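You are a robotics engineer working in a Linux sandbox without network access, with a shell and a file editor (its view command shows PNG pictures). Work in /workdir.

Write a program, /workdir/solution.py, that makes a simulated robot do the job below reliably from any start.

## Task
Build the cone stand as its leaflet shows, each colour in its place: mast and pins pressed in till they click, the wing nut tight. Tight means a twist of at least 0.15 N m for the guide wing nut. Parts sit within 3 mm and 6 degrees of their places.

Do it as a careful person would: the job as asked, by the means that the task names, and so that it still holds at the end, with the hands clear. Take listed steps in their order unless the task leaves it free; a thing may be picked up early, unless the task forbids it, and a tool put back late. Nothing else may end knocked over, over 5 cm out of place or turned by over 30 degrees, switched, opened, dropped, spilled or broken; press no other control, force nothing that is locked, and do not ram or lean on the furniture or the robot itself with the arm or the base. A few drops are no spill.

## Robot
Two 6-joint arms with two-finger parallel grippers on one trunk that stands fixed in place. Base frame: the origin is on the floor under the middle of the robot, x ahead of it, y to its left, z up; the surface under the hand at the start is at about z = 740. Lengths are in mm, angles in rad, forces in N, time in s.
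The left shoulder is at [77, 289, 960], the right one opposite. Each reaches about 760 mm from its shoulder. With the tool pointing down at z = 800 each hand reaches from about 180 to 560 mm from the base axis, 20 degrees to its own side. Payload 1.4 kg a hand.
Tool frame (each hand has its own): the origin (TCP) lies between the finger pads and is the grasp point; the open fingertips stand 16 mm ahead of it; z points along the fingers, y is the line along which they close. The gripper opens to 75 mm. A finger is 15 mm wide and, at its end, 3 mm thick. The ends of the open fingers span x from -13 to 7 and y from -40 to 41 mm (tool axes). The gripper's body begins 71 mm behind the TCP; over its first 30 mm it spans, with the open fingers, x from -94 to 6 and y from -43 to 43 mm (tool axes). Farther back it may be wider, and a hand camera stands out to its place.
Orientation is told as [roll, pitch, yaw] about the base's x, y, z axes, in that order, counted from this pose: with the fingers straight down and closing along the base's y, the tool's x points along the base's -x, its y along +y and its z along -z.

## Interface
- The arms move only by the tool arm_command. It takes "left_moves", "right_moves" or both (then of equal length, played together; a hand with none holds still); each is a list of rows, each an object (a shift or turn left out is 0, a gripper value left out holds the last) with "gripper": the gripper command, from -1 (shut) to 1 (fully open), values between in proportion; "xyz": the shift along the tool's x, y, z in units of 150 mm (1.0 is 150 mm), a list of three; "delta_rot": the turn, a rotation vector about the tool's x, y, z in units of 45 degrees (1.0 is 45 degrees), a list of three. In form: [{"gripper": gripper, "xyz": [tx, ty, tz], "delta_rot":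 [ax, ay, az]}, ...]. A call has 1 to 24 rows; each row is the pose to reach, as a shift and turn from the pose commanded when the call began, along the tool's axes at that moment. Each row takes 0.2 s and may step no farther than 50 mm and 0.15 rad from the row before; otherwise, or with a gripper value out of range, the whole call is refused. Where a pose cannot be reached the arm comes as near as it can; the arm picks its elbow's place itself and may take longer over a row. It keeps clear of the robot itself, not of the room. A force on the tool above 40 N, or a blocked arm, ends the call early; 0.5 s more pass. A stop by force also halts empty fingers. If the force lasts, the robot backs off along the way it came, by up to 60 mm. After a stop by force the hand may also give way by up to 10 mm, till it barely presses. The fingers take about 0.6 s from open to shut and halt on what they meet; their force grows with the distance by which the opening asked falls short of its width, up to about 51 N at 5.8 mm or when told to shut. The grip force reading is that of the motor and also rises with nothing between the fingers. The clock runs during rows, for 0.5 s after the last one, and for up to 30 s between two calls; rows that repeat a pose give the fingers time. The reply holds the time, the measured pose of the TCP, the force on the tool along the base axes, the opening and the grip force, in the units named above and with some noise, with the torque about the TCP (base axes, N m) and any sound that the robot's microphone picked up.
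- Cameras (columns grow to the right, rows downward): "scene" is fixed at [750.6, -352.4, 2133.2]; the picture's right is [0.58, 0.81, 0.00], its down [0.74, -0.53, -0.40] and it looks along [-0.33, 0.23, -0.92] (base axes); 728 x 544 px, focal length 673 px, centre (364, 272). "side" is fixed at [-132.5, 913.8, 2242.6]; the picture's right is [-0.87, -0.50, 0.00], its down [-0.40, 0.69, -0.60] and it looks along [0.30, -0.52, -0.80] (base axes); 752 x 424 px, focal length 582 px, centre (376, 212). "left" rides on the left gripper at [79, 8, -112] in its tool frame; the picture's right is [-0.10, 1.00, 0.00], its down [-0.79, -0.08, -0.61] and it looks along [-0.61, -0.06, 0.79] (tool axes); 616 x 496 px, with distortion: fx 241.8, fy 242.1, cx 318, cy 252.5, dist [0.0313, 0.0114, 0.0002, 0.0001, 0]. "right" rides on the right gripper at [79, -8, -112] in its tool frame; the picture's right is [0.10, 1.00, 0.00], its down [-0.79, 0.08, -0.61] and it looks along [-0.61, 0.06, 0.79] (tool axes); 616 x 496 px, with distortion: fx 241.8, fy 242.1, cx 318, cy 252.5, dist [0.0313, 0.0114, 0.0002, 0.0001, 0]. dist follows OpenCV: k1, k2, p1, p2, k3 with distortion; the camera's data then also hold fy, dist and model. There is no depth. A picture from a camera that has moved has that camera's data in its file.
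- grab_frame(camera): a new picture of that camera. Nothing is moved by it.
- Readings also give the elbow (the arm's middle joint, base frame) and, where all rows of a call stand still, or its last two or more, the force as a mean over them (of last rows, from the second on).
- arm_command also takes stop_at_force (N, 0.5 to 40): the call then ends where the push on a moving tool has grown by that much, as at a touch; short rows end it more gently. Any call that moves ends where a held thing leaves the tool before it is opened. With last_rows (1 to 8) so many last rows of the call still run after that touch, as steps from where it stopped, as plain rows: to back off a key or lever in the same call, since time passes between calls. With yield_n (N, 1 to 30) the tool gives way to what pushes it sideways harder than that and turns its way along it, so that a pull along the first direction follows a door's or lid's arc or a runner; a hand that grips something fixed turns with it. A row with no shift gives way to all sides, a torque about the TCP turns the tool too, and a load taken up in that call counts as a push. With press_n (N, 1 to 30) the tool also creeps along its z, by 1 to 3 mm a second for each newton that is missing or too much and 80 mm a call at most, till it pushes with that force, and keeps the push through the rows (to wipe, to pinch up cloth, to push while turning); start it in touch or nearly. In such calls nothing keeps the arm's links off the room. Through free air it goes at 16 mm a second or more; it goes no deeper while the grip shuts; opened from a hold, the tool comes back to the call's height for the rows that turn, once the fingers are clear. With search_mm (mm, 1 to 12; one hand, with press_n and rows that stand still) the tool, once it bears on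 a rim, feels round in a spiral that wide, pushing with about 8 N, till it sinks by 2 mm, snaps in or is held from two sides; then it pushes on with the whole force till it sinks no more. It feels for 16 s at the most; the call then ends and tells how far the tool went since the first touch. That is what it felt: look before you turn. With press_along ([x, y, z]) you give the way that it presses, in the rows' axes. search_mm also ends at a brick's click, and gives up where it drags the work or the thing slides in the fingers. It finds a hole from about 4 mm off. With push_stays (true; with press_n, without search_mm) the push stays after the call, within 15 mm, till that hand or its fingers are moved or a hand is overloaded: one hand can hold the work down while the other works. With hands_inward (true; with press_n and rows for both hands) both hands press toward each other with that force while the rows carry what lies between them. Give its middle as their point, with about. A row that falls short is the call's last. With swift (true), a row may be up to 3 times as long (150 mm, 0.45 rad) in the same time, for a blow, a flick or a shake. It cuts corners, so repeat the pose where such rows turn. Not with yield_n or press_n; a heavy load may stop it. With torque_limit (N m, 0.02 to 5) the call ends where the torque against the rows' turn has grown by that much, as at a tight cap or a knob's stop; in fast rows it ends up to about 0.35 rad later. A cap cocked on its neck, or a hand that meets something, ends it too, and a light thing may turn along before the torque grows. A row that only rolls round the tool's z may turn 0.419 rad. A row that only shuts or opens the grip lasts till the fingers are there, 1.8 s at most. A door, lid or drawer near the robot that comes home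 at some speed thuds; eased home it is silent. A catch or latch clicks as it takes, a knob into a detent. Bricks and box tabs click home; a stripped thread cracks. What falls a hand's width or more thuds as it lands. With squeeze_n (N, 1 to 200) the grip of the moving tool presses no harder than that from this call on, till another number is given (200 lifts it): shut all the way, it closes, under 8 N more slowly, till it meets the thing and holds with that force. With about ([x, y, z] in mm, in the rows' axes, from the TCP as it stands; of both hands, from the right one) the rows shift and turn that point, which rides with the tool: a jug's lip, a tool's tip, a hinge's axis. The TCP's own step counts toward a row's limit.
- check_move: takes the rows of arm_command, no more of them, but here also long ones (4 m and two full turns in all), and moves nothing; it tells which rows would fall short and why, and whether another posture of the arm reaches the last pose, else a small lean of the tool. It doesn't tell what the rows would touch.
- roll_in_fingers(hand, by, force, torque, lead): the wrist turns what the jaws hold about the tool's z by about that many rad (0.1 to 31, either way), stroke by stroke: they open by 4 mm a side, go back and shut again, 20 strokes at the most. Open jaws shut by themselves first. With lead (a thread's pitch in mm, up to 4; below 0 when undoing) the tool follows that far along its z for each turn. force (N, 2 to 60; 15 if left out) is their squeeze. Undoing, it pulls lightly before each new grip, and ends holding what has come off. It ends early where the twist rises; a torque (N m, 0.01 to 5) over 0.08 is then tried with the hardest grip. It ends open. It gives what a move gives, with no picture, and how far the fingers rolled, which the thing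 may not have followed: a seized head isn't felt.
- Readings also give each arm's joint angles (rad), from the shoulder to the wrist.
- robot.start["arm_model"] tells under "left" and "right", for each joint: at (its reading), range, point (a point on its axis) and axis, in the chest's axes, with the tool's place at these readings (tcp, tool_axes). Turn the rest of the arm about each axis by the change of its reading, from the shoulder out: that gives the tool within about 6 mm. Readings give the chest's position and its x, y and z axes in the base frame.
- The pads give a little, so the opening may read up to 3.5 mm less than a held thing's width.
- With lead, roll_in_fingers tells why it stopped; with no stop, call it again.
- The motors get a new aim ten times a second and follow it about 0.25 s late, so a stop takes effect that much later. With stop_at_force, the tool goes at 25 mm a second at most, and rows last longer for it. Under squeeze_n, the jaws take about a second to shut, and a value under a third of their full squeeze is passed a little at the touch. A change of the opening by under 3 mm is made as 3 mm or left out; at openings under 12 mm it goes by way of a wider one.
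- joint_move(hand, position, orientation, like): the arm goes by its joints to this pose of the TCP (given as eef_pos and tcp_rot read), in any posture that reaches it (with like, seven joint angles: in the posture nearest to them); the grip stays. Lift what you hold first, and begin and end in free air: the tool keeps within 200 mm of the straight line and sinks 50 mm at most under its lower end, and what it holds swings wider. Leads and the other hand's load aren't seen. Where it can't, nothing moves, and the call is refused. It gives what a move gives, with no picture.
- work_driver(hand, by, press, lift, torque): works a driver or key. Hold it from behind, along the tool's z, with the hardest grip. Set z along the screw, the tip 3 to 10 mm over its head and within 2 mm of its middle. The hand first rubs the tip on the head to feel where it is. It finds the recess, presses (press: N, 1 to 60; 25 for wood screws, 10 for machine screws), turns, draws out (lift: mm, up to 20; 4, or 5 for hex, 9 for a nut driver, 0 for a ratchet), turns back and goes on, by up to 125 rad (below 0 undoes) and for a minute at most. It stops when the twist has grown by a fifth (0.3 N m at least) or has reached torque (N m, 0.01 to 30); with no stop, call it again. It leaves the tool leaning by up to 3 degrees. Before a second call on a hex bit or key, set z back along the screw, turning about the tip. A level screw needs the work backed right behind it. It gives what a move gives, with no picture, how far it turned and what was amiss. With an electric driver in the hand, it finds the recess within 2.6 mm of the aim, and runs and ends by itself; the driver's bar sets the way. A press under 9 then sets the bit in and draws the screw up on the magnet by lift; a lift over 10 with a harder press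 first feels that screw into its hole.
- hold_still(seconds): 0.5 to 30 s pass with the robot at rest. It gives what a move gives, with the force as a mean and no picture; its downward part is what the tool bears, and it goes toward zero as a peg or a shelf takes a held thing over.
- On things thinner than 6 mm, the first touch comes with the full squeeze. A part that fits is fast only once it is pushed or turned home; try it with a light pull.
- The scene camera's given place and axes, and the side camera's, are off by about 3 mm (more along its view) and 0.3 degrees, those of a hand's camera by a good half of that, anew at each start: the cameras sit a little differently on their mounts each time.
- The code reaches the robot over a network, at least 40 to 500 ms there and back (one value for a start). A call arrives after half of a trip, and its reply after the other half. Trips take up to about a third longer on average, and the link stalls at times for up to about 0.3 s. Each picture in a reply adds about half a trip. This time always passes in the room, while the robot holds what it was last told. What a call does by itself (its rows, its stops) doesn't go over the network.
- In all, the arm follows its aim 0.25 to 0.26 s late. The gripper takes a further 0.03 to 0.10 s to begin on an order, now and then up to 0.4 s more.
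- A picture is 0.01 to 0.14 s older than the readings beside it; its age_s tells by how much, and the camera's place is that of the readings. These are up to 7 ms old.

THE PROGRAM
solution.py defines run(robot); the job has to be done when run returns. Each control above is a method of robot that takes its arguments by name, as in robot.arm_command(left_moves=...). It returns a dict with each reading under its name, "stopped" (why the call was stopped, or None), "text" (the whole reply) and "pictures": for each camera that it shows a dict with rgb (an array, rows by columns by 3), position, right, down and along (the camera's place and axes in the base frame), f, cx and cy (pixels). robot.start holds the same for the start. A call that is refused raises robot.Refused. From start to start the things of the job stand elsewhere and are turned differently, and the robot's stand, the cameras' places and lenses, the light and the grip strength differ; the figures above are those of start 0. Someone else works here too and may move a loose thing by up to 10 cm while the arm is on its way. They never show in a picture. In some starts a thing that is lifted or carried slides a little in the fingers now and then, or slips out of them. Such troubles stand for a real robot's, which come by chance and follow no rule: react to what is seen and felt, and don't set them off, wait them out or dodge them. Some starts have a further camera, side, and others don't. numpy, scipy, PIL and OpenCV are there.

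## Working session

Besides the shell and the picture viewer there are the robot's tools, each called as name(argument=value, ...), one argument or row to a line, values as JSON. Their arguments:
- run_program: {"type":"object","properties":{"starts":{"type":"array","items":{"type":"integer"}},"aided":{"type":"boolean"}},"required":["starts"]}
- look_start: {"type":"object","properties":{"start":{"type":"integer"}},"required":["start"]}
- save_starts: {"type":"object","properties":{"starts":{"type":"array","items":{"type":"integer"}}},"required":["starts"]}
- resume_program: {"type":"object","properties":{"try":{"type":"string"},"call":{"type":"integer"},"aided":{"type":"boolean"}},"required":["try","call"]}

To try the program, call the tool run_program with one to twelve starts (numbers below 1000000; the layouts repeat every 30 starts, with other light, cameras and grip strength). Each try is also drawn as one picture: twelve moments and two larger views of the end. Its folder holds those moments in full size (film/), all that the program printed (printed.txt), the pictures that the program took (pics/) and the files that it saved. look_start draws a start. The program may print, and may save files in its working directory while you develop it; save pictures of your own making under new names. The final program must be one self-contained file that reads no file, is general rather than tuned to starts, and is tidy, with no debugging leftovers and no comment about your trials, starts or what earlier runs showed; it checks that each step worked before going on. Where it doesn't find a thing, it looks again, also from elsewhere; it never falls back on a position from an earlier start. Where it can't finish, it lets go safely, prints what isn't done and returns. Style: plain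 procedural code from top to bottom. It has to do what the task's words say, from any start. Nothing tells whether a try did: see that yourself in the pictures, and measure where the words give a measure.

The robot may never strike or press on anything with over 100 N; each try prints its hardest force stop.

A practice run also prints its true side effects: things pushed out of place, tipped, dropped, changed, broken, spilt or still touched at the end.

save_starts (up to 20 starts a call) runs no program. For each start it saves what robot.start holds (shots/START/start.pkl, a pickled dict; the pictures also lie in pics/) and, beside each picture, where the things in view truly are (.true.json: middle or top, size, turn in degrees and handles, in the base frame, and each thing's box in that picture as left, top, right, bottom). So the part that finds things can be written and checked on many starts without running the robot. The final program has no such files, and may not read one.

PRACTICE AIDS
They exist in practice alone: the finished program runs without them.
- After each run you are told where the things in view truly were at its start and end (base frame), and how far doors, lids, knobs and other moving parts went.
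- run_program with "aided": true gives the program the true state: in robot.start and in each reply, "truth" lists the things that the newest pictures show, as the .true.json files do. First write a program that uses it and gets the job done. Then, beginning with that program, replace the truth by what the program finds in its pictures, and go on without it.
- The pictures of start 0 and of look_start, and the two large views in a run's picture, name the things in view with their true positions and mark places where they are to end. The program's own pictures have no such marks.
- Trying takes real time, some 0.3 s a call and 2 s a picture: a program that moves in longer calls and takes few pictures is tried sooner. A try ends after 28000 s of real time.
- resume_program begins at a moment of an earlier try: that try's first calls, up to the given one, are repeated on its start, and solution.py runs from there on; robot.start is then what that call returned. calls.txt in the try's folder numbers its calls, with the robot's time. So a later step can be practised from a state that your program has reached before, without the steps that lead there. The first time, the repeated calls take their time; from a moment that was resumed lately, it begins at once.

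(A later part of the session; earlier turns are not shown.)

```bash
cd /workdir; cat src/a_geometry.py src/b_shapes.py
```

```text
"""Builds the cone stand: mast, collar, pins, dishes, pads, holders, cones, guide, washer and wing nut.

Every part has a small model of its edges. Pictures are fitted to these models in one filter, which also learns
how far each arm truly lies from its readings. Lengths are in mm, angles in rad, poses are 4 x 4 matrices.
"""
import re

import cv2
import numpy as np
from scipy.sparse.csgraph import dijkstra
from scipy.spatial import cKDTree
from scipy.spatial.transform import Rotation

X, Y, Z = 0, 1, 2
DEG = np.pi / 180
TABLE = 740.0
SIDE = {'left': 1.0, 'right': -1.0}
SHOULDER = {'left': (60.0, 300.0, 960.0), 'right': (60.0, -300.0, 960.0)}
OTHER = {'left': 'right', 'right': 'left'}
JOINT_LOW = np.array([-2.583, -1.535, 0.035, -1.535, 0.035, -2.059])
JOINT_HIGH = np.array([3.019, 2.059, 3.054, 1.535, 3.106, 2.059])


class Record:
    """A bundle of named values."""

    def __init__(self, **fields):
        self.__dict__.update(fields)


class Trouble(Exception):
    """A step did not work out."""


world = Record()


# ---------------------------------------------------------------- poses and arm kinematics

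def unit(v):
    return v / np.maximum(np.linalg.norm(v, axis=-1, keepdims=True), 1e-9)


def shift(x=0.0, y=0.0, z=0.0):
    x, y, z = np.broadcast_arrays(x, y, z)
    T = np.zeros(x.shape + (4, 4)) + np.eye(4)
    T[..., X, 3], T[..., Y, 3], T[..., Z, 3] = x, y, z
    return T


def turn(axis, angle):
    i, j = (axis + 1) % 3, (axis + 2) % 3
    T = np.zeros(np.shape(angle) + (4, 4)) + np.eye(4)
    T[..., i, i] = T[..., j, j] = np.cos(angle)
    T[..., j, i] = np.sin(angle)
    T[..., i, j] = -np.sin(angle)
    return T


def inverse(T):
    out = np.zeros(T.shape)
    out[..., :3, :3] = np.swapaxes(T[..., :3, :3], -1, -2)
    out[..., :3, 3] = -(out[..., :3, :3] @ T[..., :3, 3:])[..., 0]
    out[..., 3, 3] = 1
    return out


def apply(T, points):
    """Points (n x 3) moved by one pose or by each of many."""
    return points @ np.swapaxes(T[..., :3, :3], -1, -2) + T[..., None, :3, 3]


def step_pose(step):
    """The pose for a shift and a rotation vector."""
    T = shift(step[..., 0], step[..., 1], step[..., 2])
    T[..., :3, :3] = Rotation.from_rotvec(step[..., 3:]).as_matrix()
    return T


def pose_step(T):
    return np.concatenate([T[..., :3, 3], Rotation.from_matrix(T[..., :3, :3]).as_rotvec()], -1)


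def blend(A, B, shares):
    """Poses on the straight way from A to B."""
    return A @ step_pose(np.multiply.outer(shares, pose_step(inverse(A) @ B)))


def carry_over(T):
    """Turns a small step of a frame into the step of a frame that sits at T in it."""
    R = T[:3, :3].T
    return np.block([[R, R @ np.cross(T[:3, 3], np.eye(3))], [np.zeros((3, 3)), R]])


def tool_pose(place, yaw=0.0, pitch=0.0):
    """Fingers down, pitched forward and then turned about the vertical."""
    return shift(*place) @ turn(Z, yaw) @ turn(Y, np.pi - pitch)


def links(hand, q, shoulder=np.eye(4)):
    """The frames of the six links and of the tool."""
    s = SIDE[hand]
    frames = [shoulder @ turn(Z, -s * q[..., 0])]
    for offset, axis, angle in (((20, 0, 0), Y, q[..., 1]), ((0, 0, 264), Y, q[..., 2]), ((-60, 0, 245), Y, q[..., 3]),
                                ((0, 0, 74), X, -s * q[..., 4]), ((0, 0, 0), Y, q[..., 5]),
                                ((44, -s * 166.3, 0), X, s * np.pi / 2)):
        T = turn(axis, angle)
        T[..., :3, 3] = offset
        frames.append(frames[-1] @ T)
    return frames


def solve_joints(hand, T):
    """Joint angles for tool poses given in the shoulder's frame, NaN where the arm is too short."""
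    s = SIDE[hand]
    wrist = T[..., :3, 3] - 166.3 * T[..., :3, Z] - 44 * T[..., :3, X]
    yaw = np.arctan2(wrist[..., Y], wrist[..., X])
    R = turn(Z, -yaw) @ T
    bend = np.arccos(np.clip(-s * R[..., Y, Z], -1, 1))
    pitch = np.arctan2(R[..., X, Z], R[..., Z, Z])
    R = turn(X, s * bend) @ turn(Y, -pitch) @ R
    out = np.hypot(wrist[..., X], wrist[..., Y]) - 20 - 74 * np.sin(pitch)
    up = wrist[..., Z] - 74 * np.cos(pitch)
    forearm = np.hypot(60, 245)
    cosine = (out ** 2 + up ** 2 - 264 ** 2 - forearm ** 2) / (2 * 264 * forearm)
    fold = np.arccos(np.where(abs(cosine) <= 1, cosine, np.nan))
    shoulder = np.arctan2(out, up) - np.arctan2(forearm * np.sin(fold), 264 + forearm * cosine)
    elbow = fold + np.arctan2(60, 245)
    tilt = (pitch - shoulder - elbow + np.pi) % (2 * np.pi) - np.pi
    return np.stack([-s * yaw, shoulder, elbow, tilt, bend, np.arctan2(-R[..., Z, X], R[..., X, X])], -1)


def joint_room(q):
    """How far the joints stay from their limits and the arm from being stretched out."""
    room = np.minimum(np.minimum(q - JOINT_LOW, JOINT_HIGH - q).min(-1), 0.4 * (q[..., 2] - 0.35))
    return np.nan_to_num(room, nan=-1.0)


def joint_axes(hand, frames):
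    axes = ((0, 0, -SIDE[hand]), (0, 1, 0), (0, 1, 0), (0, 1, 0), (-SIDE[hand], 0, 0), (0, 1, 0))
    return np.stack([T[..., :3, :3] @ axis for T, axis in zip(frames, axes)], -2)


def jacobian(hand, q):
    """The tool's shift and turn, in the shoulder's axes, per radian of each joint."""
    frames = links(hand, q)
    axes = joint_axes(hand, frames)
    levers = np.stack([frames[6][..., :3, 3] - T[..., :3, 3] for T in frames[:6]], -2)
    return np.swapaxes(np.concatenate([np.cross(axes, levers), axes], -1), -1, -2)


def weight_torques(hand, q):
    """The torque of the arm's own weight on each joint, in N m."""
    frames = links(hand, q)
    axes = joint_axes(hand, frames)
    torques = np.zeros(q.shape)
    for link, mass, centre in ((1, 1.4, (0, 0, 132)), (2, 1.0, (-55, 0, 120)), (3, 0.45, (0, 0, 60)), (4, 0.4, (0, 0, 0)),
                               (6, 0.65, (-42, 0, -85))):
        place = frames[link][..., :3, :3] @ centre + frames[link][..., :3, 3]
        for j in range(1, min(link + 1, 6)):
            lever = place - frames[j][..., :3, 3]
            torques[..., j] += 9.8e-3 * mass * (axes[..., j, Y] * lever[..., X] - axes[..., j, X] * lever[..., Y])
    return torques


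# ---------------------------------------------------------------- shapes
# An edge sample is (point, step along the edge, normal of one face, normal of the other face).
# A solid is convex: rows of (outward normal, offset), with its corner points beside it.

def line(a, b, normal, other_normal):
    count = int(np.clip(np.linalg.norm(b - a) / 1.5, 3, 50))
    points = a + np.outer((np.arange(count) + 0.5) / count, b - a)
    return np.hstack([points, np.tile(np.r_[(b - a) / count, normal, other_normal], (count, 1))])


def round_about(count):
    angles = np.arange(count) * 2 * np.pi / count
    return np.c_[np.cos(angles), np.sin(angles), 0 * angles]


def circle(radius, z, facing, outward, slope=0.0):
    out = round_about(int(np.clip(4 * radius, 16, 72)))
    along = np.cross((0, 0, 1), out) * 2 * np.pi * radius / len(out)
    return np.hstack([radius * out + (0, 0, z), along, 0 * out + (0, 0, facing), unit(outward * out + (0, 0, slope))])


def piece(edges=(), solids=(), cones=(), paint=()):
    """Paint is a list of (colour, points on the surface with their normals)."""
    return Record(edges=list(edges), solids=list(solids), cones=list(cones), paint=list(paint))


def prism(outline, y0, y1, colour, hidden=()):
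    """An anticlockwise convex outline in (x, z), drawn out along y. Sides listed as hidden have no edges."""
    corners = np.insert(np.array(outline, float), 1, 0, axis=1)
    following = np.roll(corners, -1, 0)
    normals = unit(np.cross((0, 1, 0), following - corners))
    near, far, across = np.array([0, y0, 0.0]), np.array([0, y1, 0.0]), np.array([0, 1.0, 0])
    edges, spots = [], []
    for i, (a, b) in enumerate(zip(corners, following)):
        if i in hidden:
            continue
        edges += [line(a + near, b + near, normals[i], -across), line(a + far, b + far, normals[i], across)]
        if (i - 1) % len(corners) not in hidden:
            edges.append(line(a + near, a + far, normals[i], normals[i - 1]))
        for u in shares(np.linalg.norm(b - a)):
            spots += [np.r_[a + u * (b - a) + near + v * (far - near), normals[i]] for v in shares(y1 - y0)]
        for u in shares(np.linalg.norm(b - a)):
            inner = 0.6 * (a + u * (b - a)) + 0.4 * corners.mean(0)
            spots += [np.r_[inner + near, -across], np.r_[inner + far, across]]
    planes = np.vstack([np.c_[normals, np.sum(normals * corners, 1)], [0, 1, 0, y1], [0, -1, 0, -y0]])
    return piece(edges, [(planes, np.vstack([corners + near, corners + far]))], paint=[(colour, np.array(spots))])


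def shares(length):
    count = int(np.clip(np.sqrt(length / 3), 1, 8))
    return (np.arange(count) + 0.5) / count


def box(x, y, z, colour, hidden=()):
    """Its sides count 0 to 3: bottom, +x, top, -x."""
    return prism([(x[0], z[0]), (x[1], z[0]), (x[1], z[1]), (x[0], z[1])], y[0], y[1], colour, hidden)


def cone(z0, r0, z1, r1, colour, bore=0.0, rims=(-1, 1)):
    slope = (r0 - r1) / (z1 - z0)
    out = round_about(12)
    normals = unit(out + (0, 0, slope))
    planes = np.vstack([np.c_[normals, np.sum(normals * (0.98 * r0 * out + (0, 0, z0)), 1)], [0, 0, 1, z1], [0, 0, -1, -z0]])
    ends = [(z, r, facing) for z, r, facing in ((z0, r0, -1), (z1, r1, 1)) if facing in rims]
    spots = [np.c_[(r0 + u * (r1 - r0)) * out + (0, 0, z0 + u * (z1 - z0)), normals] for u in shares(z1 - z0)]
    spots += [np.c_[(bore + u * (r - bore)) * out + (0, 0, z), 0 * out + (0, 0, facing)]
              for z, r, facing in ends if r - bore > 2 for u in shares(r - bore)]
    return piece([circle(r, z, facing, 1, slope) for z, r, facing in ends],
                 [(planes, np.vstack([r0 * out + (0, 0, z0), r1 * out + (0, 0, z1)]))], [(z0, r0, z1, r1)],
                 [(colour, np.vstack(spots))])


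def round_hole(radius, z, facing=1):
    return piece([circle(radius, z, facing, 0, facing)])


def square_hole(half, z, facing=1):
    corners = np.array([(half, half, z), (-half, half, z), (-half, -half, z), (half, -half, z)])
    return piece([line(corners[i - 1], corners[i], (0, 0, facing), (0, 0, facing)) for i in range(4)])


def moved(T, part):
    R = T[:3, :3].T
    edges = [np.hstack([apply(T, e[:, :3]), e[:, 3:6] @ R, e[:, 6:9] @ R, e[:, 9:] @ R]) for e in part.edges]
    solids = [(np.c_[p[:, :3] @ R, p[:, 3] + p[:, :3] @ R @ T[:3, 3]], apply(T, c)) for p, c in part.solids]
    return piece(edges, solids, paint=[(colour, np.c_[apply(T, s[:, :3]), s[:, 3:] @ R]) for colour, s in part.paint])


def bulk(part):
    """The part only as something that is in the way."""
    return piece(solids=part.solids)


UPRIGHT, UPSIDE_DOWN, LYING, TIPPED = np.eye(4), turn(X, np.pi), turn(X, np.pi / 2), turn(X, 115 * DEG)


def model(*parts, rests=(UPRIGHT,), layings=None, repeats=1, deck=None):
    """Rests are the ways it can lie, layings those in which it is put down, each with those into which it may tip.
    It looks the same so many times in a turn (0: always). Things may lie on its deck."""
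    solids = [solid for part in parts for solid in part.solids]
    corners = np.vstack([c for _, c in solids])
    paint = {}
    for colour, spots in (entry for part in parts for entry in part.paint):
        buried = np.any([(spots[:, :3] @ p[:, :3].T - p[:, 3] + spots[:, 3:] @ p[:, :3].T * 0.3).max(1) < 0 for p, _ in solids], 0)
        paint[colour] = np.vstack([paint.get(colour, np.zeros((0, 6))), spots[~buried]])
    edges = np.vstack([np.zeros((0, 12))] + [e for part in parts for e in part.edges])
    cones = np.array([c for part in parts for c in part.cones]).reshape(-1, 4)
    skin = [corners, edges[::3, :3]]
    skin += [(r0 + u * (r1 - r0)) * round_about(8) + (0, 0, z0 + u * (z1 - z0))
             for z0, r0, z1, r1 in cones for u in np.arange(8, z1 - z0, 8) / (z1 - z0)]
    skin = np.vstack(skin)
    skin = skin[np.sort(np.unique(np.round(skin / 5), axis=0, return_index=True)[1])]
    middle = (corners.min(0) + corners.max(0)) / 2
    return Record(edges=edges, cones=cones, paint=paint, solids=solids, skin=skin, middle=middle,
                  planes=np.vstack([p for p, _ in solids]), firsts=np.cumsum([0] + [len(p) for p, _ in solids[:-1]]),
                  radius=np.linalg.norm(corners - middle, axis=1).max(), rests=rests, repeats=repeats, deck=deck,
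                  layings=layings or [rests[:1]])


PIN_PLACES = (95.0, 0.0, -95.0)
CONE_COLOURS = ('gold', 'blue', 'white')
SOCKET = (75.0, 0.0, 45.0)
MAST_LENGTH = 215.0
TENON_TOP = MAST_LENGTH + 11.7
STUD_TOP = TENON_TOP + 9.5
PIN_TOP = 86.0
WING = [(5.5, 1.8), (17.4, 8.2), (17.3, 17.0), (14.0, 18.4), (10.0, 16.5), (5.5, 4.0)]
FINGER_BACK = [(6, 3.3, 15.5), (6, 7.3, -11), (6, 21.0, -45)]
FINGER_EDGE = [(-3, 0.3, 15.5), (-22, 1.0, -4), (-45, 2.0, -28)]


def spool(colour):
    return model(cone(10, 31.3, 107, 21.6, colour, bore=16), cone(107, 15, 115, 14.7, 'cream', bore=13, rims=(1,)),
                 round_hole(12.3, 115), bulk(cone(0, 27, 10, 27, 'cream')), rests=(UPRIGHT, turn(X, 95.7 * DEG)), repeats=0)


def bands(colour, heights):
    """Spots of paint round the mast, which tell where it ends."""
    return piece(paint=[(colour, np.vstack([np.c_[5 * round_about(4) + (0, 0, z), round_about(4)] for z in heights]))])


def mast_parts(*shafts):
    """Each shaft is a stretch of the wooden part, with its hidden sides."""
    return (*[box((-4.95, 4.95), (-4.95, 4.95), z, 'cream', hidden) for z, hidden in shafts],
            box((-3.4, 3.4), (-3.4, 3.4), (MAST_LENGTH, TENON_TOP), 'steel', hidden=(0,)),
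            cone(TENON_TOP, 2.4, STUD_TOP, 2.4, 'steel', rims=(1,)), bands('cream', (2, 5, MAST_LENGTH - 5, MAST_LENGTH - 2)),
            bands('not cream', (-5, -2, MAST_LENGTH + 2, MAST_LENGTH + 5)))


def felt_pad(squashed=1.0):
    """In the fingers the pad is oval."""
    ring = [cone(0, 27.7, 6, 27.7, 'red', bore=9.85), round_hole(9.85, 6), round_hole(9.85, 0, -1)]
    return model(*[moved(np.diag([1, squashed, 1, 1]), part) if squashed < 1 else part for part in ring], repeats=0)


def halo(half_x, half_y, z):
    """Spots round a metal part that are not of it, so that the edge of something larger is not taken for it."""
    ring = round_about(16) * (half_x, half_y, 0) + (0, 0, z)
    return piece(paint=[('not steel', np.vstack([np.c_[ring, 0 * ring + (0, 0, facing)] for facing in (1, -1)]))])


def finger():
    edges = [line(np.array(a, float), np.array(b, float), (1, 0, 0), (0, 0, -1))
             for track in (FINGER_BACK, FINGER_EDGE, [FINGER_BACK[0], FINGER_EDGE[0]]) for a, b in zip(track, track[1:])]
    return model(piece(edges), bulk(box((0, 1), (2, 3), (0, 1), 'black')))


def table():
    """Counted from its near left corner."""
    corner, up = np.zeros(3), (0, 0, 1)
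    spots = [(u, -9, 0, *up) for u in np.arange(20, 800, 40)] + [(9, -u, 0, *up) for u in np.arange(20, 800, 40)]
    return model(piece([line(corner, np.array(end), up, up) for end in ((830.0, 0, 0), (0, -830.0, 0))], paint=[('table', np.array(spots))]),
                 bulk(box((0, 830), (-1300, 0), (-30, 0), 'table')))


MODELS = {
    'table': table(),
    'leaflet': model(prism([(0, 0), (3, -2), (161, 256), (158, 258)], -205, 205, 'paper'),
                     bulk(prism([(0, 0), (190, 0), (150, 240)], -205, 205, 'paper'))),
    'board': model(box((-150, 150), (-105, 105), (0, 8), 'wood'), box((120, 150), (-100, 100), (8, 22), 'wood', hidden=(0,)),
                   *[bulk(moved(shift(-30, y), cone(8, 8, 23, 8, 'wood'))) for y in (-72, 0, 72)],
                   bulk(moved(shift(-110), cone(8, 4, 22, 3, 'wood'))), deck=(150, 105, 8)),
    'rack': model(*[box((-57, 57), (y - 5, y + 5), (0, 12), 'wood') for y in (-75, 0, 75)],
                  *[box((37, 49), y, (0, 12), 'wood') for y in ((-70, -5), (5, 70))], deck=(57, 80, 12)),
    'base': model(box((-40, 40), (-145, 145), (0, 20), 'base'), box((40, 100), (-40, 40), (0, 10), 'base', hidden=(3,)),
                  box((63, 87), (-12, 12), (10, 45), 'base'), moved(shift(75), square_hole(5.2, 45)),
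                  *[moved(shift(0, y), round_hole(3.1, 20)) for y in PIN_PLACES], deck=(40, 145, 20)),
    'mast': model(*mast_parts(((0, MAST_LENGTH), ())), rests=(LYING,), repeats=4),
    'mast ends': model(*mast_parts(((0, 18), (2,)), ((MAST_LENGTH - 8, MAST_LENGTH), (0,)))),
    'collar': model(box((-13, 13), (-13, 13), (0, 14), 'black'), square_hole(5.5, 14), square_hole(5.5, 0, -1),
                    rests=(UPRIGHT, LYING), layings=[[UPRIGHT], [LYING]], repeats=4),
    'pin': model(cone(0, 9, 8, 9, 'steel', bore=3), cone(8, 2.9, PIN_TOP - 1, 2.9, 'steel', rims=(1,)),
                 bulk(cone(-12, 2.9, 0, 2.9, 'steel')), rests=(turn(X, 94 * DEG),), repeats=0),
    'dish': model(round_hole(43, 9), cone(4, 8.7, 16, 8.7, 'cream', bore=3.2, rims=(1,)), round_hole(3.2, 16),
                  piece(paint=cone(0, 36, 4, 36, 'cream', bore=9).paint), bulk(cone(0, 36, 4, 39, 'cream')),
                  *[bulk(moved(turn(Z, a), box((37, 42), (-17, 17), (4, 9), 'cream'))) for a in np.arange(8) * np.pi / 4],
                  rests=(UPRIGHT, turn(X, 170 * DEG)), repeats=0),
    'pad': felt_pad(), 'held pad': felt_pad(0.945),
    'holder': model(cone(0, 22.5, 45.5, 17.5, 'green', bore=3.4, rims=(-1,)), cone(45.5, 17.5, 50, 14.1, 'green', bore=3.4, rims=(1,)),
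                    round_hole(3.4, 50), round_hole(3.4, 0, -1),
                    rests=(UPRIGHT, turn(X, 97 * DEG), UPSIDE_DOWN), repeats=0),
    'gold': spool('gold'), 'blue': spool('blue'), 'white': spool('white'),
    'guide': model(box((-82, -68), (-108, 108), (0, 8), 'cream'), box((-68, -10), (-6, 6), (0, 8), 'cream', hidden=(1, 3)),
                   box((-10, 10), (-10, 10), (0, 12), 'cream'), square_hole(3.65, 12), square_hole(3.65, 0, -1),
                   *[moved(shift(-75, y), round_hole(4.7, 8)) for y in PIN_PLACES]),
    'washer': model(cone(0, 9, 2, 9, 'brass', bore=3, rims=(1,)), round_hole(3, 2), repeats=0),
    'nut': model(cone(0, 7.1, 8.2, 7.1, 'chrome', bore=3.1), round_hole(3.1, 0, -1), round_hole(3.1, 8.2),
                 *[moved(turn(Z, a), prism(WING, -2.25, 2.25, 'chrome', hidden=(5,))) for a in (0, np.pi)],
                 halo(23, 15, 0), moved(shift(z=10) @ LYING, halo(24, 17, 0)), repeats=2,
                 layings=[[UPRIGHT], [LYING, TIPPED]],
                 rests=(LYING, UPRIGHT, TIPPED, UPSIDE_DOWN, *LYING @ turn(Z, np.array([-16, -8, 8, 16]) * DEG))),
    'finger': finger(),
    'trunk': model(bulk(box((-80, 160), (-427, 427), (795, 856), 'black')), bulk(box((-90, -5), (-42, 42), (850, 1900), 'black'))),
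    'neighbours': model(bulk(box((20, 900), (12, 400), (0, 295), 'paper'))),
}


# ---------------------------------------------------------------- the arms as balls (x, y, z, radius)

def row_of_balls(a, b, radius, count):
    return np.c_[np.linspace(a, b, count), np.full(count, radius)]


def finger_balls():
    rows = []
    for z, radius in ((14.3, 1.7), (10, 2), (5, 2.4), (-1, 2.8), (-8, 3.3), (-16, 4.3), (-26, 6), (-38, 8), (-52, 10)):
        far = np.interp(z, (-48, -40, -28, 16), (-90, -60, -45, -3)) + radius
        y = np.interp(z, (-48, -11, 16), (22.5, 7.4, 3.4)) - radius
        rows.append(row_of_balls((6 - radius, y, z), (far, y, z), radius, int(np.ceil((6 - far) / (2.4 * radius)))))
    return np.vstack(rows)


FINGER_BALLS = finger_balls()
HAND_BALLS = np.vstack([row_of_balls((-82, y, -75), (-6, y, -75), 14, 5) for y in (-30, -10, 10, 30)]
                       + [row_of_balls((-44, 0, -105), (-44, 0, -185), 34, 4), [(-84, 0, -98, 22)],
                          row_of_balls((-5, -4, -122), (62, -7, -122), 8, 7), row_of_balls((82, -18, -122), (82, 2, -122), 17, 3)])
COLUMN = np.outer((-90, -45, 0), (0, 0, 1.0))
LINK_BALLS = {1: row_of_balls((0, 0, 60), (0, 0, 264), 44, 5),
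              2: np.vstack([[(-30, 0, 10, 52)], row_of_balls((-60, 0, 50), (-60, 0, 200), 44, 4), [(-60, 0, 245, 52)]]),
              3: np.array([(-35, 0, 35, 42), (-55, 0, 74, 38), (-82, 0, 74, 38)], float)}


def hand_balls(hand, opening):
    """The fingers, then the rest of the hand, in the tool's frame."""
    one = FINGER_BALLS + (0, opening / 2, 0, 0)
    return np.vstack([one, one * (1, -1, 1, 1), HAND_BALLS * (1, -SIDE[hand], 1, 1)])


def arm_balls(frames):
    """Centres and radii of the balls that stand for the links."""
    return (np.concatenate([apply(frames[link], balls[:, :3]) for link, balls in LINK_BALLS.items()], -2),
            np.concatenate([balls[:, 3] for balls in LINK_BALLS.values()]))
```

```bash
cd /workdir; sed -n 1,400p src/c_vision.py
```

```text
# ---------------------------------------------------------------- the filter: arms, cameras and things

ARM_GUESS = np.array([[0, 0, 0, 0, 0, 0], [0, 0.1, 0.05, 0.4, 0.7, 0], [0.15, 0.06, 0.04, 0.03, 0.08, 0.04], [0] * 6]) * DEG
ARM_DOUBT = np.array([[0.8, 1, 1, 2, 2, 2], [0.001, 0.1, 0.15, 0.3, 0.5, 0.3], [0.06] * 6, [0.05, 0.05, 0.06, 0.08, 0.08, 0.08]]) * DEG
PLAY = ARM_GUESS[2]


def doubt(along, about):
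    """Six standard deviations from mm and degrees."""
    return np.r_[np.broadcast_to(along, 3), np.broadcast_to(about, 3) * DEG]


def reserve(sigmas):
    count = len(world.cov)
    world.cov = np.pad(world.cov, (0, len(sigmas)))
    world.cov[count:, count:] = np.diag(np.square(sigmas))
    return slice(count, count + len(sigmas))


def add_frame(local, sigmas, parent=None, **fields):
    frame = Record(local=local, parent=parent, slot=reserve(sigmas), **fields)
    world.frames.append(frame)
    return frame


def add_thing(kind, local=None, sigmas=np.zeros(6), parent=None):
    """Something with a shape. It has no pose till it is found."""
    thing = add_frame(local, sigmas, parent, kind=kind, model=MODELS[kind], built=False, last_seen=None, perch=None, misses=0, caught=False)
    world.things.append(thing)
    return thing


def known(*kinds):
    return [thing for thing in world.things if thing.local is not None and (thing.kind in kinds or not kinds)]


def put(thing, local, sigmas, parent=None):
    """Forgets what was known of the thing's pose and starts anew."""
    thing.local, thing.parent = local, parent
    world.cov[thing.slot], world.cov[:, thing.slot] = 0, 0
    loosen(thing, sigmas)


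def loosen(thing, sigmas, about=np.eye(4)):
    """Adds doubt to the thing's pose, in the axes of a frame that sits at about in it."""
    spread = carry_over(inverse(about)) * sigmas
    world.cov[thing.slot, thing.slot] += spread @ spread.T


def error_terms(arm, q):
    """What each row of an arm's errors is multiplied by: offset, sag, play, the rest."""
    return np.stack([1 + 0 * q, weight_torques(arm.hand, q), -arm.slack + 0 * q, 1 + 0 * q], -2)


def true_joints(arm, q):
    return q + np.sum(error_terms(arm, q) * arm.errors, -2)


def readings_for(arm, joints):
    """What the joints read when they truly stand at these angles."""
    q = 2 * joints - true_joints(arm, joints)
    return q + joints - true_joints(arm, q)


def true_links(arm, joints):
    return links(arm.hand, joints, arm.shoulder.local)


def joints_at(arm, T):
    """The true joint angles that put the tool at T."""
    return solve_joints(arm.hand, inverse(arm.shoulder.local) @ T @ inverse(arm.tool.local))


def pose(frame):
    if frame is None:
        return np.eye(4)
    if frame in world.arms.values():
        return true_links(frame, true_joints(frame, frame.q))[6]
    return pose(frame.parent) @ frame.local


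def sway(frame):
    """How the frame moves, in its own axes, with each unknown of the filter."""
    if frame is None:
        return np.zeros((6, len(world.cov)))
    if frame in world.arms.values():
        local = inverse(frame.shoulder.local) @ pose(frame)
        out = carry_over(local) @ sway(frame.shoulder)
        J = np.kron(np.eye(2), local[:3, :3].T) @ jacobian(frame.hand, true_joints(frame, frame.q))
        out[:, frame.slot] = np.hstack([J * term for term in error_terms(frame, frame.q)])
        return out
    out = carry_over(frame.local) @ sway(frame.parent)
    out[:, frame.slot] += np.eye(6)
    return out


def correct(change):
    for arm in world.arms.values():
        arm.errors = arm.errors + change[arm.slot].reshape(4, 6)
    for frame in world.frames:
        if frame.local is not None:
            frame.local = frame.local @ step_pose(change[frame.slot])


def tie(thing, rows):
    """Makes the error of the thing's pose the one that these rows give."""
    world.cov[thing.slot] = rows @ world.cov
    world.cov[:, thing.slot] = world.cov @ rows.T


def attach(thing, parent, alike=np.eye(4)):
    """From now on the thing moves with that parent. Its own axes may be turned by a turn that leaves it alike."""
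    local = inverse(pose(parent)) @ pose(thing) @ alike
    tie(thing, carry_over(alike) @ sway(thing) - carry_over(local) @ sway(parent))
    thing.local, thing.parent = local, parent


def assume(thing, other, local, sigmas, about=np.eye(4)):
    """Takes in that the thing sits at local in the other frame, as far as these doubts go in the axes at about."""
    now = inverse(pose(other)) @ pose(thing)
    rows = carry_over(about) @ (sway(thing) - carry_over(now) @ sway(other))
    gain = world.cov @ rows.T @ np.linalg.inv(rows @ world.cov @ rows.T + np.diag(np.square(sigmas)))
    correct(gain @ pose_step(inverse(now @ about) @ local @ about))
    world.cov -= gain @ rows @ world.cov
    world.cov = (world.cov + world.cov.T) / 2


def put_seen(thing, T, sigmas, camera):
    """Like put, for a thing that this camera saw lying on the table: it shares the camera's error."""
    ray = T[:3, 3] - pose(camera)[:3, 3]
    level = np.diag([1.0, 1, 1, 0, 0, 1])
    level[:3, Z] -= ray / ray[Z]
    to_base = np.kron(np.eye(2), T[:3, :3])
    thing.local, thing.parent = T, None
    tie(thing, to_base.T @ level @ to_base @ carry_over(inverse(pose(camera)) @ T) @ sway(camera))
    loosen(thing, sigmas)


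def note_joints(arm, q):
    """Takes in a reading of the joints. What is known of the arm's lesser errors fades as it moves."""
    moved_by = q - arm.q
    arm.slack = np.clip(arm.slack + moved_by / PLAY, -1, 1)
    kept = np.exp(-np.linalg.norm(moved_by) / 0.6 - np.minimum(abs(moved_by) / (0.5 * DEG), 1) * 0.1)
    rest = slice(arm.slot.stop - 6, arm.slot.stop)
    arm.errors[3] *= kept
    world.cov[rest] *= kept[:, None]
    world.cov[:, rest] *= kept
    world.cov[rest, rest] += np.diag((1 - kept ** 2) * ARM_DOUBT[3] ** 2)
    arm.q, arm.lead = q, arm.lead - moved_by


def note(reply):
    """Takes in the readings of a reply."""
    for hand, arm in world.arms.items():
        T = shift(*np.subtract(reply[hand + '_eef_pos'], SHOULDER[hand]))
        T[:3, :3] = Rotation.from_euler('xyz', reply[hand + '_tcp_rot']).as_matrix() @ turn(Y, np.pi)[:3, :3]
        q = solve_joints(hand, T)
        note_joints(arm, np.delete(reply[hand + '_joint angles'], 2) if np.isnan(q).any() else q)
        arm.opening = float(reply[hand + '_width'])
        arm.force = np.array(reply[hand + '_ft_force'], float)
        arm.moment = np.array(reply[hand + '_moment'], float)
        for side, tip in zip((1, -1), arm.fingers):
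            tip.local = shift(y=side * arm.opening / 2) @ np.diag([1.0, side, 1, 1])
    return reply


def given_pose(data):
    u, _, v = np.linalg.svd(np.array([data['right'], data['down'], data['along']]).T)
    T = shift(*data['position'])
    T[:3, :3] = u @ v
    return T


def set_up(robot):
    world.__dict__.update(robot=robot, cov=np.zeros((0, 0)), frames=[], things=[], arms={}, cameras={},
                          random=np.random.default_rng(0), variety=0.0, shyness=0.0, clicks=0, slip=None)
    for hand in SIDE:
        arm = Record(hand=hand, q=np.delete(robot.start[hand + '_joint angles'], 2), slack=np.zeros(6),
                     lead=np.zeros(6), droop=np.zeros(6), errors=ARM_GUESS.copy(), slot=reserve(ARM_DOUBT.ravel()),
                     load=None, grip_point=np.zeros(3))
        arm.shoulder = add_frame(shift(*SHOULDER[hand]), doubt(6.0, 0.7))
        arm.tool = add_frame(np.eye(4), doubt(2.5, 0.8), arm)
        arm.fingers = [Record(model=MODELS['finger'], kind='finger') for _ in range(2)]
        world.arms[hand] = arm
    note(robot.start)
    for name, data in robot.start['pictures'].items():
        if name in SIDE:
            arm = world.arms[name]
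            mount = inverse(true_links(arm, arm.q)[6]) @ given_pose(data)
            world.cameras[name] = add_frame(mount, doubt(1.2, 0.15), arm.tool, gain=None, mount=mount)
        else:
            world.cameras[name] = add_frame(given_pose(data), doubt(3.0, 0.25), gain=None)
    add_thing('trunk', np.eye(4))


# ---------------------------------------------------------------- pictures

TABLE_RGB = np.array([92.0, 108.0, 133.0])
COLOURS = {  # mean and spread of log(red / green), log(blue / green) and log brightness
    'table': ((-0.15, 0.2, 4.68), (0.03, 0.04, 0.35)),
    'base': ((-0.065, -0.02, 4.8), (0.03, 0.04, 0.45)),
    'wood': ((0.16, -0.28, 4.7), (0.045, 0.08, 0.4)),
    'cream': ((-0.01, -0.08, 5.2), (0.03, 0.045, 0.35)),
    'paper': ((-0.02, 0.02, 5.1), (0.03, 0.04, 0.4)),
    'red': ((1.0, 0.09, 4.33), (0.25, 0.12, 0.5)),
    'green': ((-0.6, -0.32, 4.5), (0.17, 0.1, 0.5)),
    'gold': ((0.25, -0.72, 4.45), (0.08, 0.2, 0.5)),
    'blue': ((-0.27, 0.53, 4.15), (0.1, 0.11, 0.5)),
    'white': ((-0.04, 0.03, 4.9), (0.03, 0.035, 0.45)),
    'black': ((-0.04, 0.08, 3.8), (0.06, 0.09, 0.3)),
    'brass': ((0.22, -0.7, 4.3), (0.08, 0.18, 0.7)),
}


def project(picture, points):
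    """Pixels of points given in the camera's frame."""
    lens = picture.lens
    flat = points[..., :2] / np.maximum(points[..., 2:], 1)
    square = np.minimum(np.sum(flat * flat, -1, keepdims=True), 4)
    return flat * (1 + lens.k[0] * square + lens.k[1] * square ** 2) * lens.f + lens.centre


def read_at(image, pixels):
    columns = np.clip(pixels[..., 0] + 0.5, 0, image.shape[1] - 1).astype(int)
    return image[np.clip(pixels[..., 1] + 0.5, 0, image.shape[0] - 1).astype(int), columns]


def in_sight(picture, points, pixels):
    """Inside the picture and not behind the robot."""
    return (points[..., Z] > 25) & (points[..., Z] < read_at(picture.depth, pixels))


def hidden_by(thing, eyes, points, shrink):
    """Which lines of sight pass through the thing."""
    T = inverse(pose(thing))
    eyes, rays = apply(T, eyes + 0 * points), (points - eyes) @ T[:3, :3].T
    shape = thing.model
    nearest = np.clip(np.sum(rays * (shape.middle - eyes), 1) / np.sum(rays * rays, 1), 0, 1)
    close = np.linalg.norm(eyes + rays * nearest[:, None] - shape.middle, axis=1) < shape.radius
    toward = rays[close] @ shape.planes[:, :3].T
    meets = (shape.planes[:, 3] - shrink - eyes[close] @ shape.planes[:, :3].T) / np.where(abs(toward) < 1e-9, 1e-9, toward)
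    enters = np.maximum.reduceat(np.where(toward < 0, meets, 0), shape.firsts, 1)
    leaves = np.minimum.reduceat(np.where(toward > -1e-9, meets, 1), shape.firsts, 1)
    close[close] = (np.maximum(enters, 0) < np.minimum(leaves, 1)).any(1)
    return close


def robot_balls(arm):
    frames = true_links(arm, true_joints(arm, arm.q))
    balls = hand_balls(arm.hand, arm.opening)
    centres, radii = arm_balls(frames)
    return np.vstack([apply(pose(arm.tool), balls[:, :3]), centres]), np.r_[balls[:, 3], radii]


def robot_depth(picture):
    """For each pixel, the depth from which on the robot hides things. The border counts as hidden."""
    depth = np.full(picture.rgb.shape[:2], np.inf, np.float32)
    centres, radii = (np.concatenate(part) for part in zip(*map(robot_balls, world.arms.values())))
    centres = apply(inverse(picture.pose), centres)
    for i in np.argsort(-centres[:, Z]):
        x, y, z = centres[i]
        if z > radii[i] + 12 and np.hypot(x, y) < 1.7 * z + radii[i]:
            size = (radii[i] + 1.0) * picture.lens.f[0] * np.linalg.norm(centres[i]) / z ** 2 + 1
            cv2.circle(depth, [int(v) for v in project(picture, centres[i]).round()], int(size + 0.5), z - radii[i], -1)
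    depth[:4], depth[-4:], depth[:, :4], depth[:, -4:] = 0, 0, 0, 0
    return depth


def tints(rgb):
    logs = np.log(rgb + 8)
    return np.stack([logs[..., 0] - logs[..., 1], logs[..., 2] - logs[..., 1], logs.mean(-1)], -1)


def balance(picture):
    """Gains that give the table top, the commonest colour on the table's plane, its usual look."""
    camera = picture.camera
    tables = known('table')
    x, y = np.meshgrid(np.linspace(-1, 1, 36), np.linspace(-1, 1, 36))
    grid = np.c_[x.ravel(), y.ravel(), 0 * x.ravel()]
    spots = apply(pose(tables[0]), grid * (400, 410, 0) + (415, -425, 0)) if tables else grid * (320, 380, 0) + (540, -30, TABLE)
    seen = apply(inverse(picture.pose), spots)
    pixels = project(picture, seen)
    free = in_sight(picture, seen, pixels)
    for thing in known():
        free[free] = ~hidden_by(thing, picture.pose[:3, 3], spots[free] + (0, 0, 1), -6 * (thing.kind != 'table'))
    if free.sum() < 30:
        return camera.gain if camera.gain is not None else np.ones(3)
    colours = read_at(cv2.blur(picture.rgb, (3, 3)), pixels[free])
    scaled = tints(colours) / (0.035, 0.045, 0.35)
    alike = max(cKDTree(scaled).query_ball_point(scaled[::3], 1), key=len)
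    camera.gain = TABLE_RGB / np.maximum(np.median(colours[alike], 0), 5)
    return camera.gain


def develop(name, data):
    lens = Record(f=np.array([data['f'], data.get('fy', data['f'])]), centre=np.array([data['cx'], data['cy']]),
                  k=data.get('dist', (0, 0)))
    camera = world.cameras[name]
    if name in SIDE:
        q = solve_joints(name, inverse(shift(*SHOULDER[name])) @ given_pose(data) @ inverse(camera.mount))
        if abs(q - world.arms[name].q).max() > 0.8 * DEG:
            note_joints(world.arms[name], q)
    picture = Record(name=name, camera=camera, lens=lens, pose=pose(camera), rgb=data['rgb'].astype(np.float32), maps={})
    picture.depth = robot_depth(picture)
    picture.rgb *= balance(picture).astype(np.float32)
    picture.tints = tints(cv2.GaussianBlur(picture.rgb, (0, 0), 0.6))
    return picture


def photograph(*names):
    return [develop(name, world.robot.grab_frame(camera=name)['pictures'][name]) for name in names]


def oddness(picture):
    """Bare metal has no colour of its own: it is what stands out from the floor round it."""
    half = int(np.clip(30 * picture.lens.f[0] / (picture.pose[Z, 3] - TABLE), 5, 45))
    floor = tints(cv2.medianBlur(np.clip(picture.rgb, 0, 255).astype(np.uint8), 2 * half + 1).astype(np.float32))
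    change = (picture.tints - floor) / np.float32((0.07, 0.09, 0.25))
    contrast = np.sum(np.square(change), -1)
    shaded = np.maximum(likeness(picture, 'wood'), 0.8 * likeness(picture, 'table')) * np.clip(2 - change[..., 2], 0.4, 1)
    coloured = np.max([likeness(picture, 'red'), likeness(picture, 'green'), 0.8 * shaded], 0)
    return contrast ** 2 / (1 + contrast ** 2) * (1 - coloured)


def likeness(picture, colour, blur=0):
    """For each pixel, from 0 to 1, how well it has that colour."""
    if (colour, blur) not in picture.maps:
        if blur:
            alike = cv2.GaussianBlur(likeness(picture, colour), (0, 0), blur)
        elif colour.startswith('not '):
            alike = 1 - likeness(picture, colour[4:])
        elif colour == 'chrome':
            alike = likeness(picture, 'steel')
        elif colour == 'steel':
            alike = oddness(picture)
        else:
            mean, spread = np.array(COLOURS[colour], np.float32)
            alike = 1 / (1 + (np.sum(np.square((picture.tints - mean) / spread), -1) / 6) ** 3)
        picture.maps[colour, blur] = alike
    return picture.maps[colour, blur]


def grain(picture, blur=0):
    """Edges as vectors of twice their angle, of length 1 on a clear edge."""
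    if blur not in picture.maps:
        if blur:
            picture.maps[blur] = cv2.GaussianBlur(grain(picture), (0, 0), blur) * np.float32(np.hypot(1, 0.9 * blur))
        else:
            gx, gy = (cv2.Scharr(picture.rgb, -1, dx, 1 - dx) / 32 for dx in (1, 0))
            peak = cv2.dilate(np.sum(gx * gx + gy * gy, -1), np.ones((3, 3))) + 60
            picture.maps[blur] = np.dstack([np.sum(gx * gx - gy * gy, -1), np.sum(2 * gx * gy, -1)]) / peak[..., None]
    return picture.maps[blur]


def outline(shape, eye, stride=1):
    """Edge samples (point, step) for one or many places of the eye, and which of them face it."""
    edges = shape.edges[::stride]
    sight = unit(eye[..., None, :] - edges[:, :3])
    samples = [np.broadcast_to(edges[:, :6] * (1, 1, 1, stride, stride, stride), eye.shape[:-1] + (len(edges), 6))]
    facing = [np.maximum(np.sum(sight * edges[:, 6:9], -1), np.sum(sight * edges[:, 9:], -1)) > 0.12]
    for z0, r0, z1, r1 in shape.cones:
        count = int(np.clip((z1 - z0) / 1.5 / stride, 2, 40))
        u = (np.arange(count) + 0.5) / count
        cosine = (r0 + (r1 - r0) * (eye[..., Z] - z0) / (z1 - z0)) / np.maximum(np.hypot(eye[..., X], eye[..., Y]), 1e-6)
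        for side in (1, -1):
            angle = np.arctan2(eye[..., Y], eye[..., X]) + side * np.arccos(np.clip(cosine, -1, 1))
            out = np.stack([np.cos(angle), np.sin(angle), 0 * angle], -1)[..., None, :]
            foot, rise = r0 * out + (0, 0, z0), (r1 - r0) * out + (0, 0, z1 - z0)
            samples.append(np.concatenate([foot + u[:, None] * rise, rise / count + 0 * u[:, None]], -1))
            facing.append(np.repeat((abs(cosine) < 0.98)[..., None], count, -1))
    return np.concatenate(samples, -2), np.concatenate(facing, -1)


def in_lots(function, poses):
    """Keeps the arrays small."""
    return np.concatenate([function(lot) for lot in np.array_split(poses, 1 + len(poses) // 300)])


def colour_match(picture, shape, poses, blur=0, most=60):
    """For each pose, from -1 to 1, whether the shape's faces have their colours. Chrome that mirrors the floor looks like it."""
    views = inverse(picture.pose) @ poses
    eyes = inverse(views)[:, None, :3, 3]
    total, weight = 0, 1e-6
    for colour, spots in shape.paint.items():
        spots = spots[::1 + len(spots) // most]
        sight = unit(eyes - spots[:, :3])
        facing = np.sum(sight * spots[:, 3:], -1)
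        rising = np.sum((2 * facing[..., None] * spots[:, 3:] - sight) * poses[:, None, Z, :3], -1)
        facing = np.clip(facing, 0, 0.6) * (np.clip(0.5 + 3 * rising, -0.3, 1) if colour == 'chrome' else 1)
        points = apply(views, spots[:, :3])
        pixels = project(picture, points)
        counts = facing * in_sight(picture, points, pixels) * ~read_at(picture.taken, pixels)
        total = total + np.sum(counts * (2 * read_at(likeness(picture, colour, blur), pixels) - 1), 1)
        weight = weight + abs(facing).sum(1)
    return total / weight


def edge_match(picture, shape, poses, blur=0):
```

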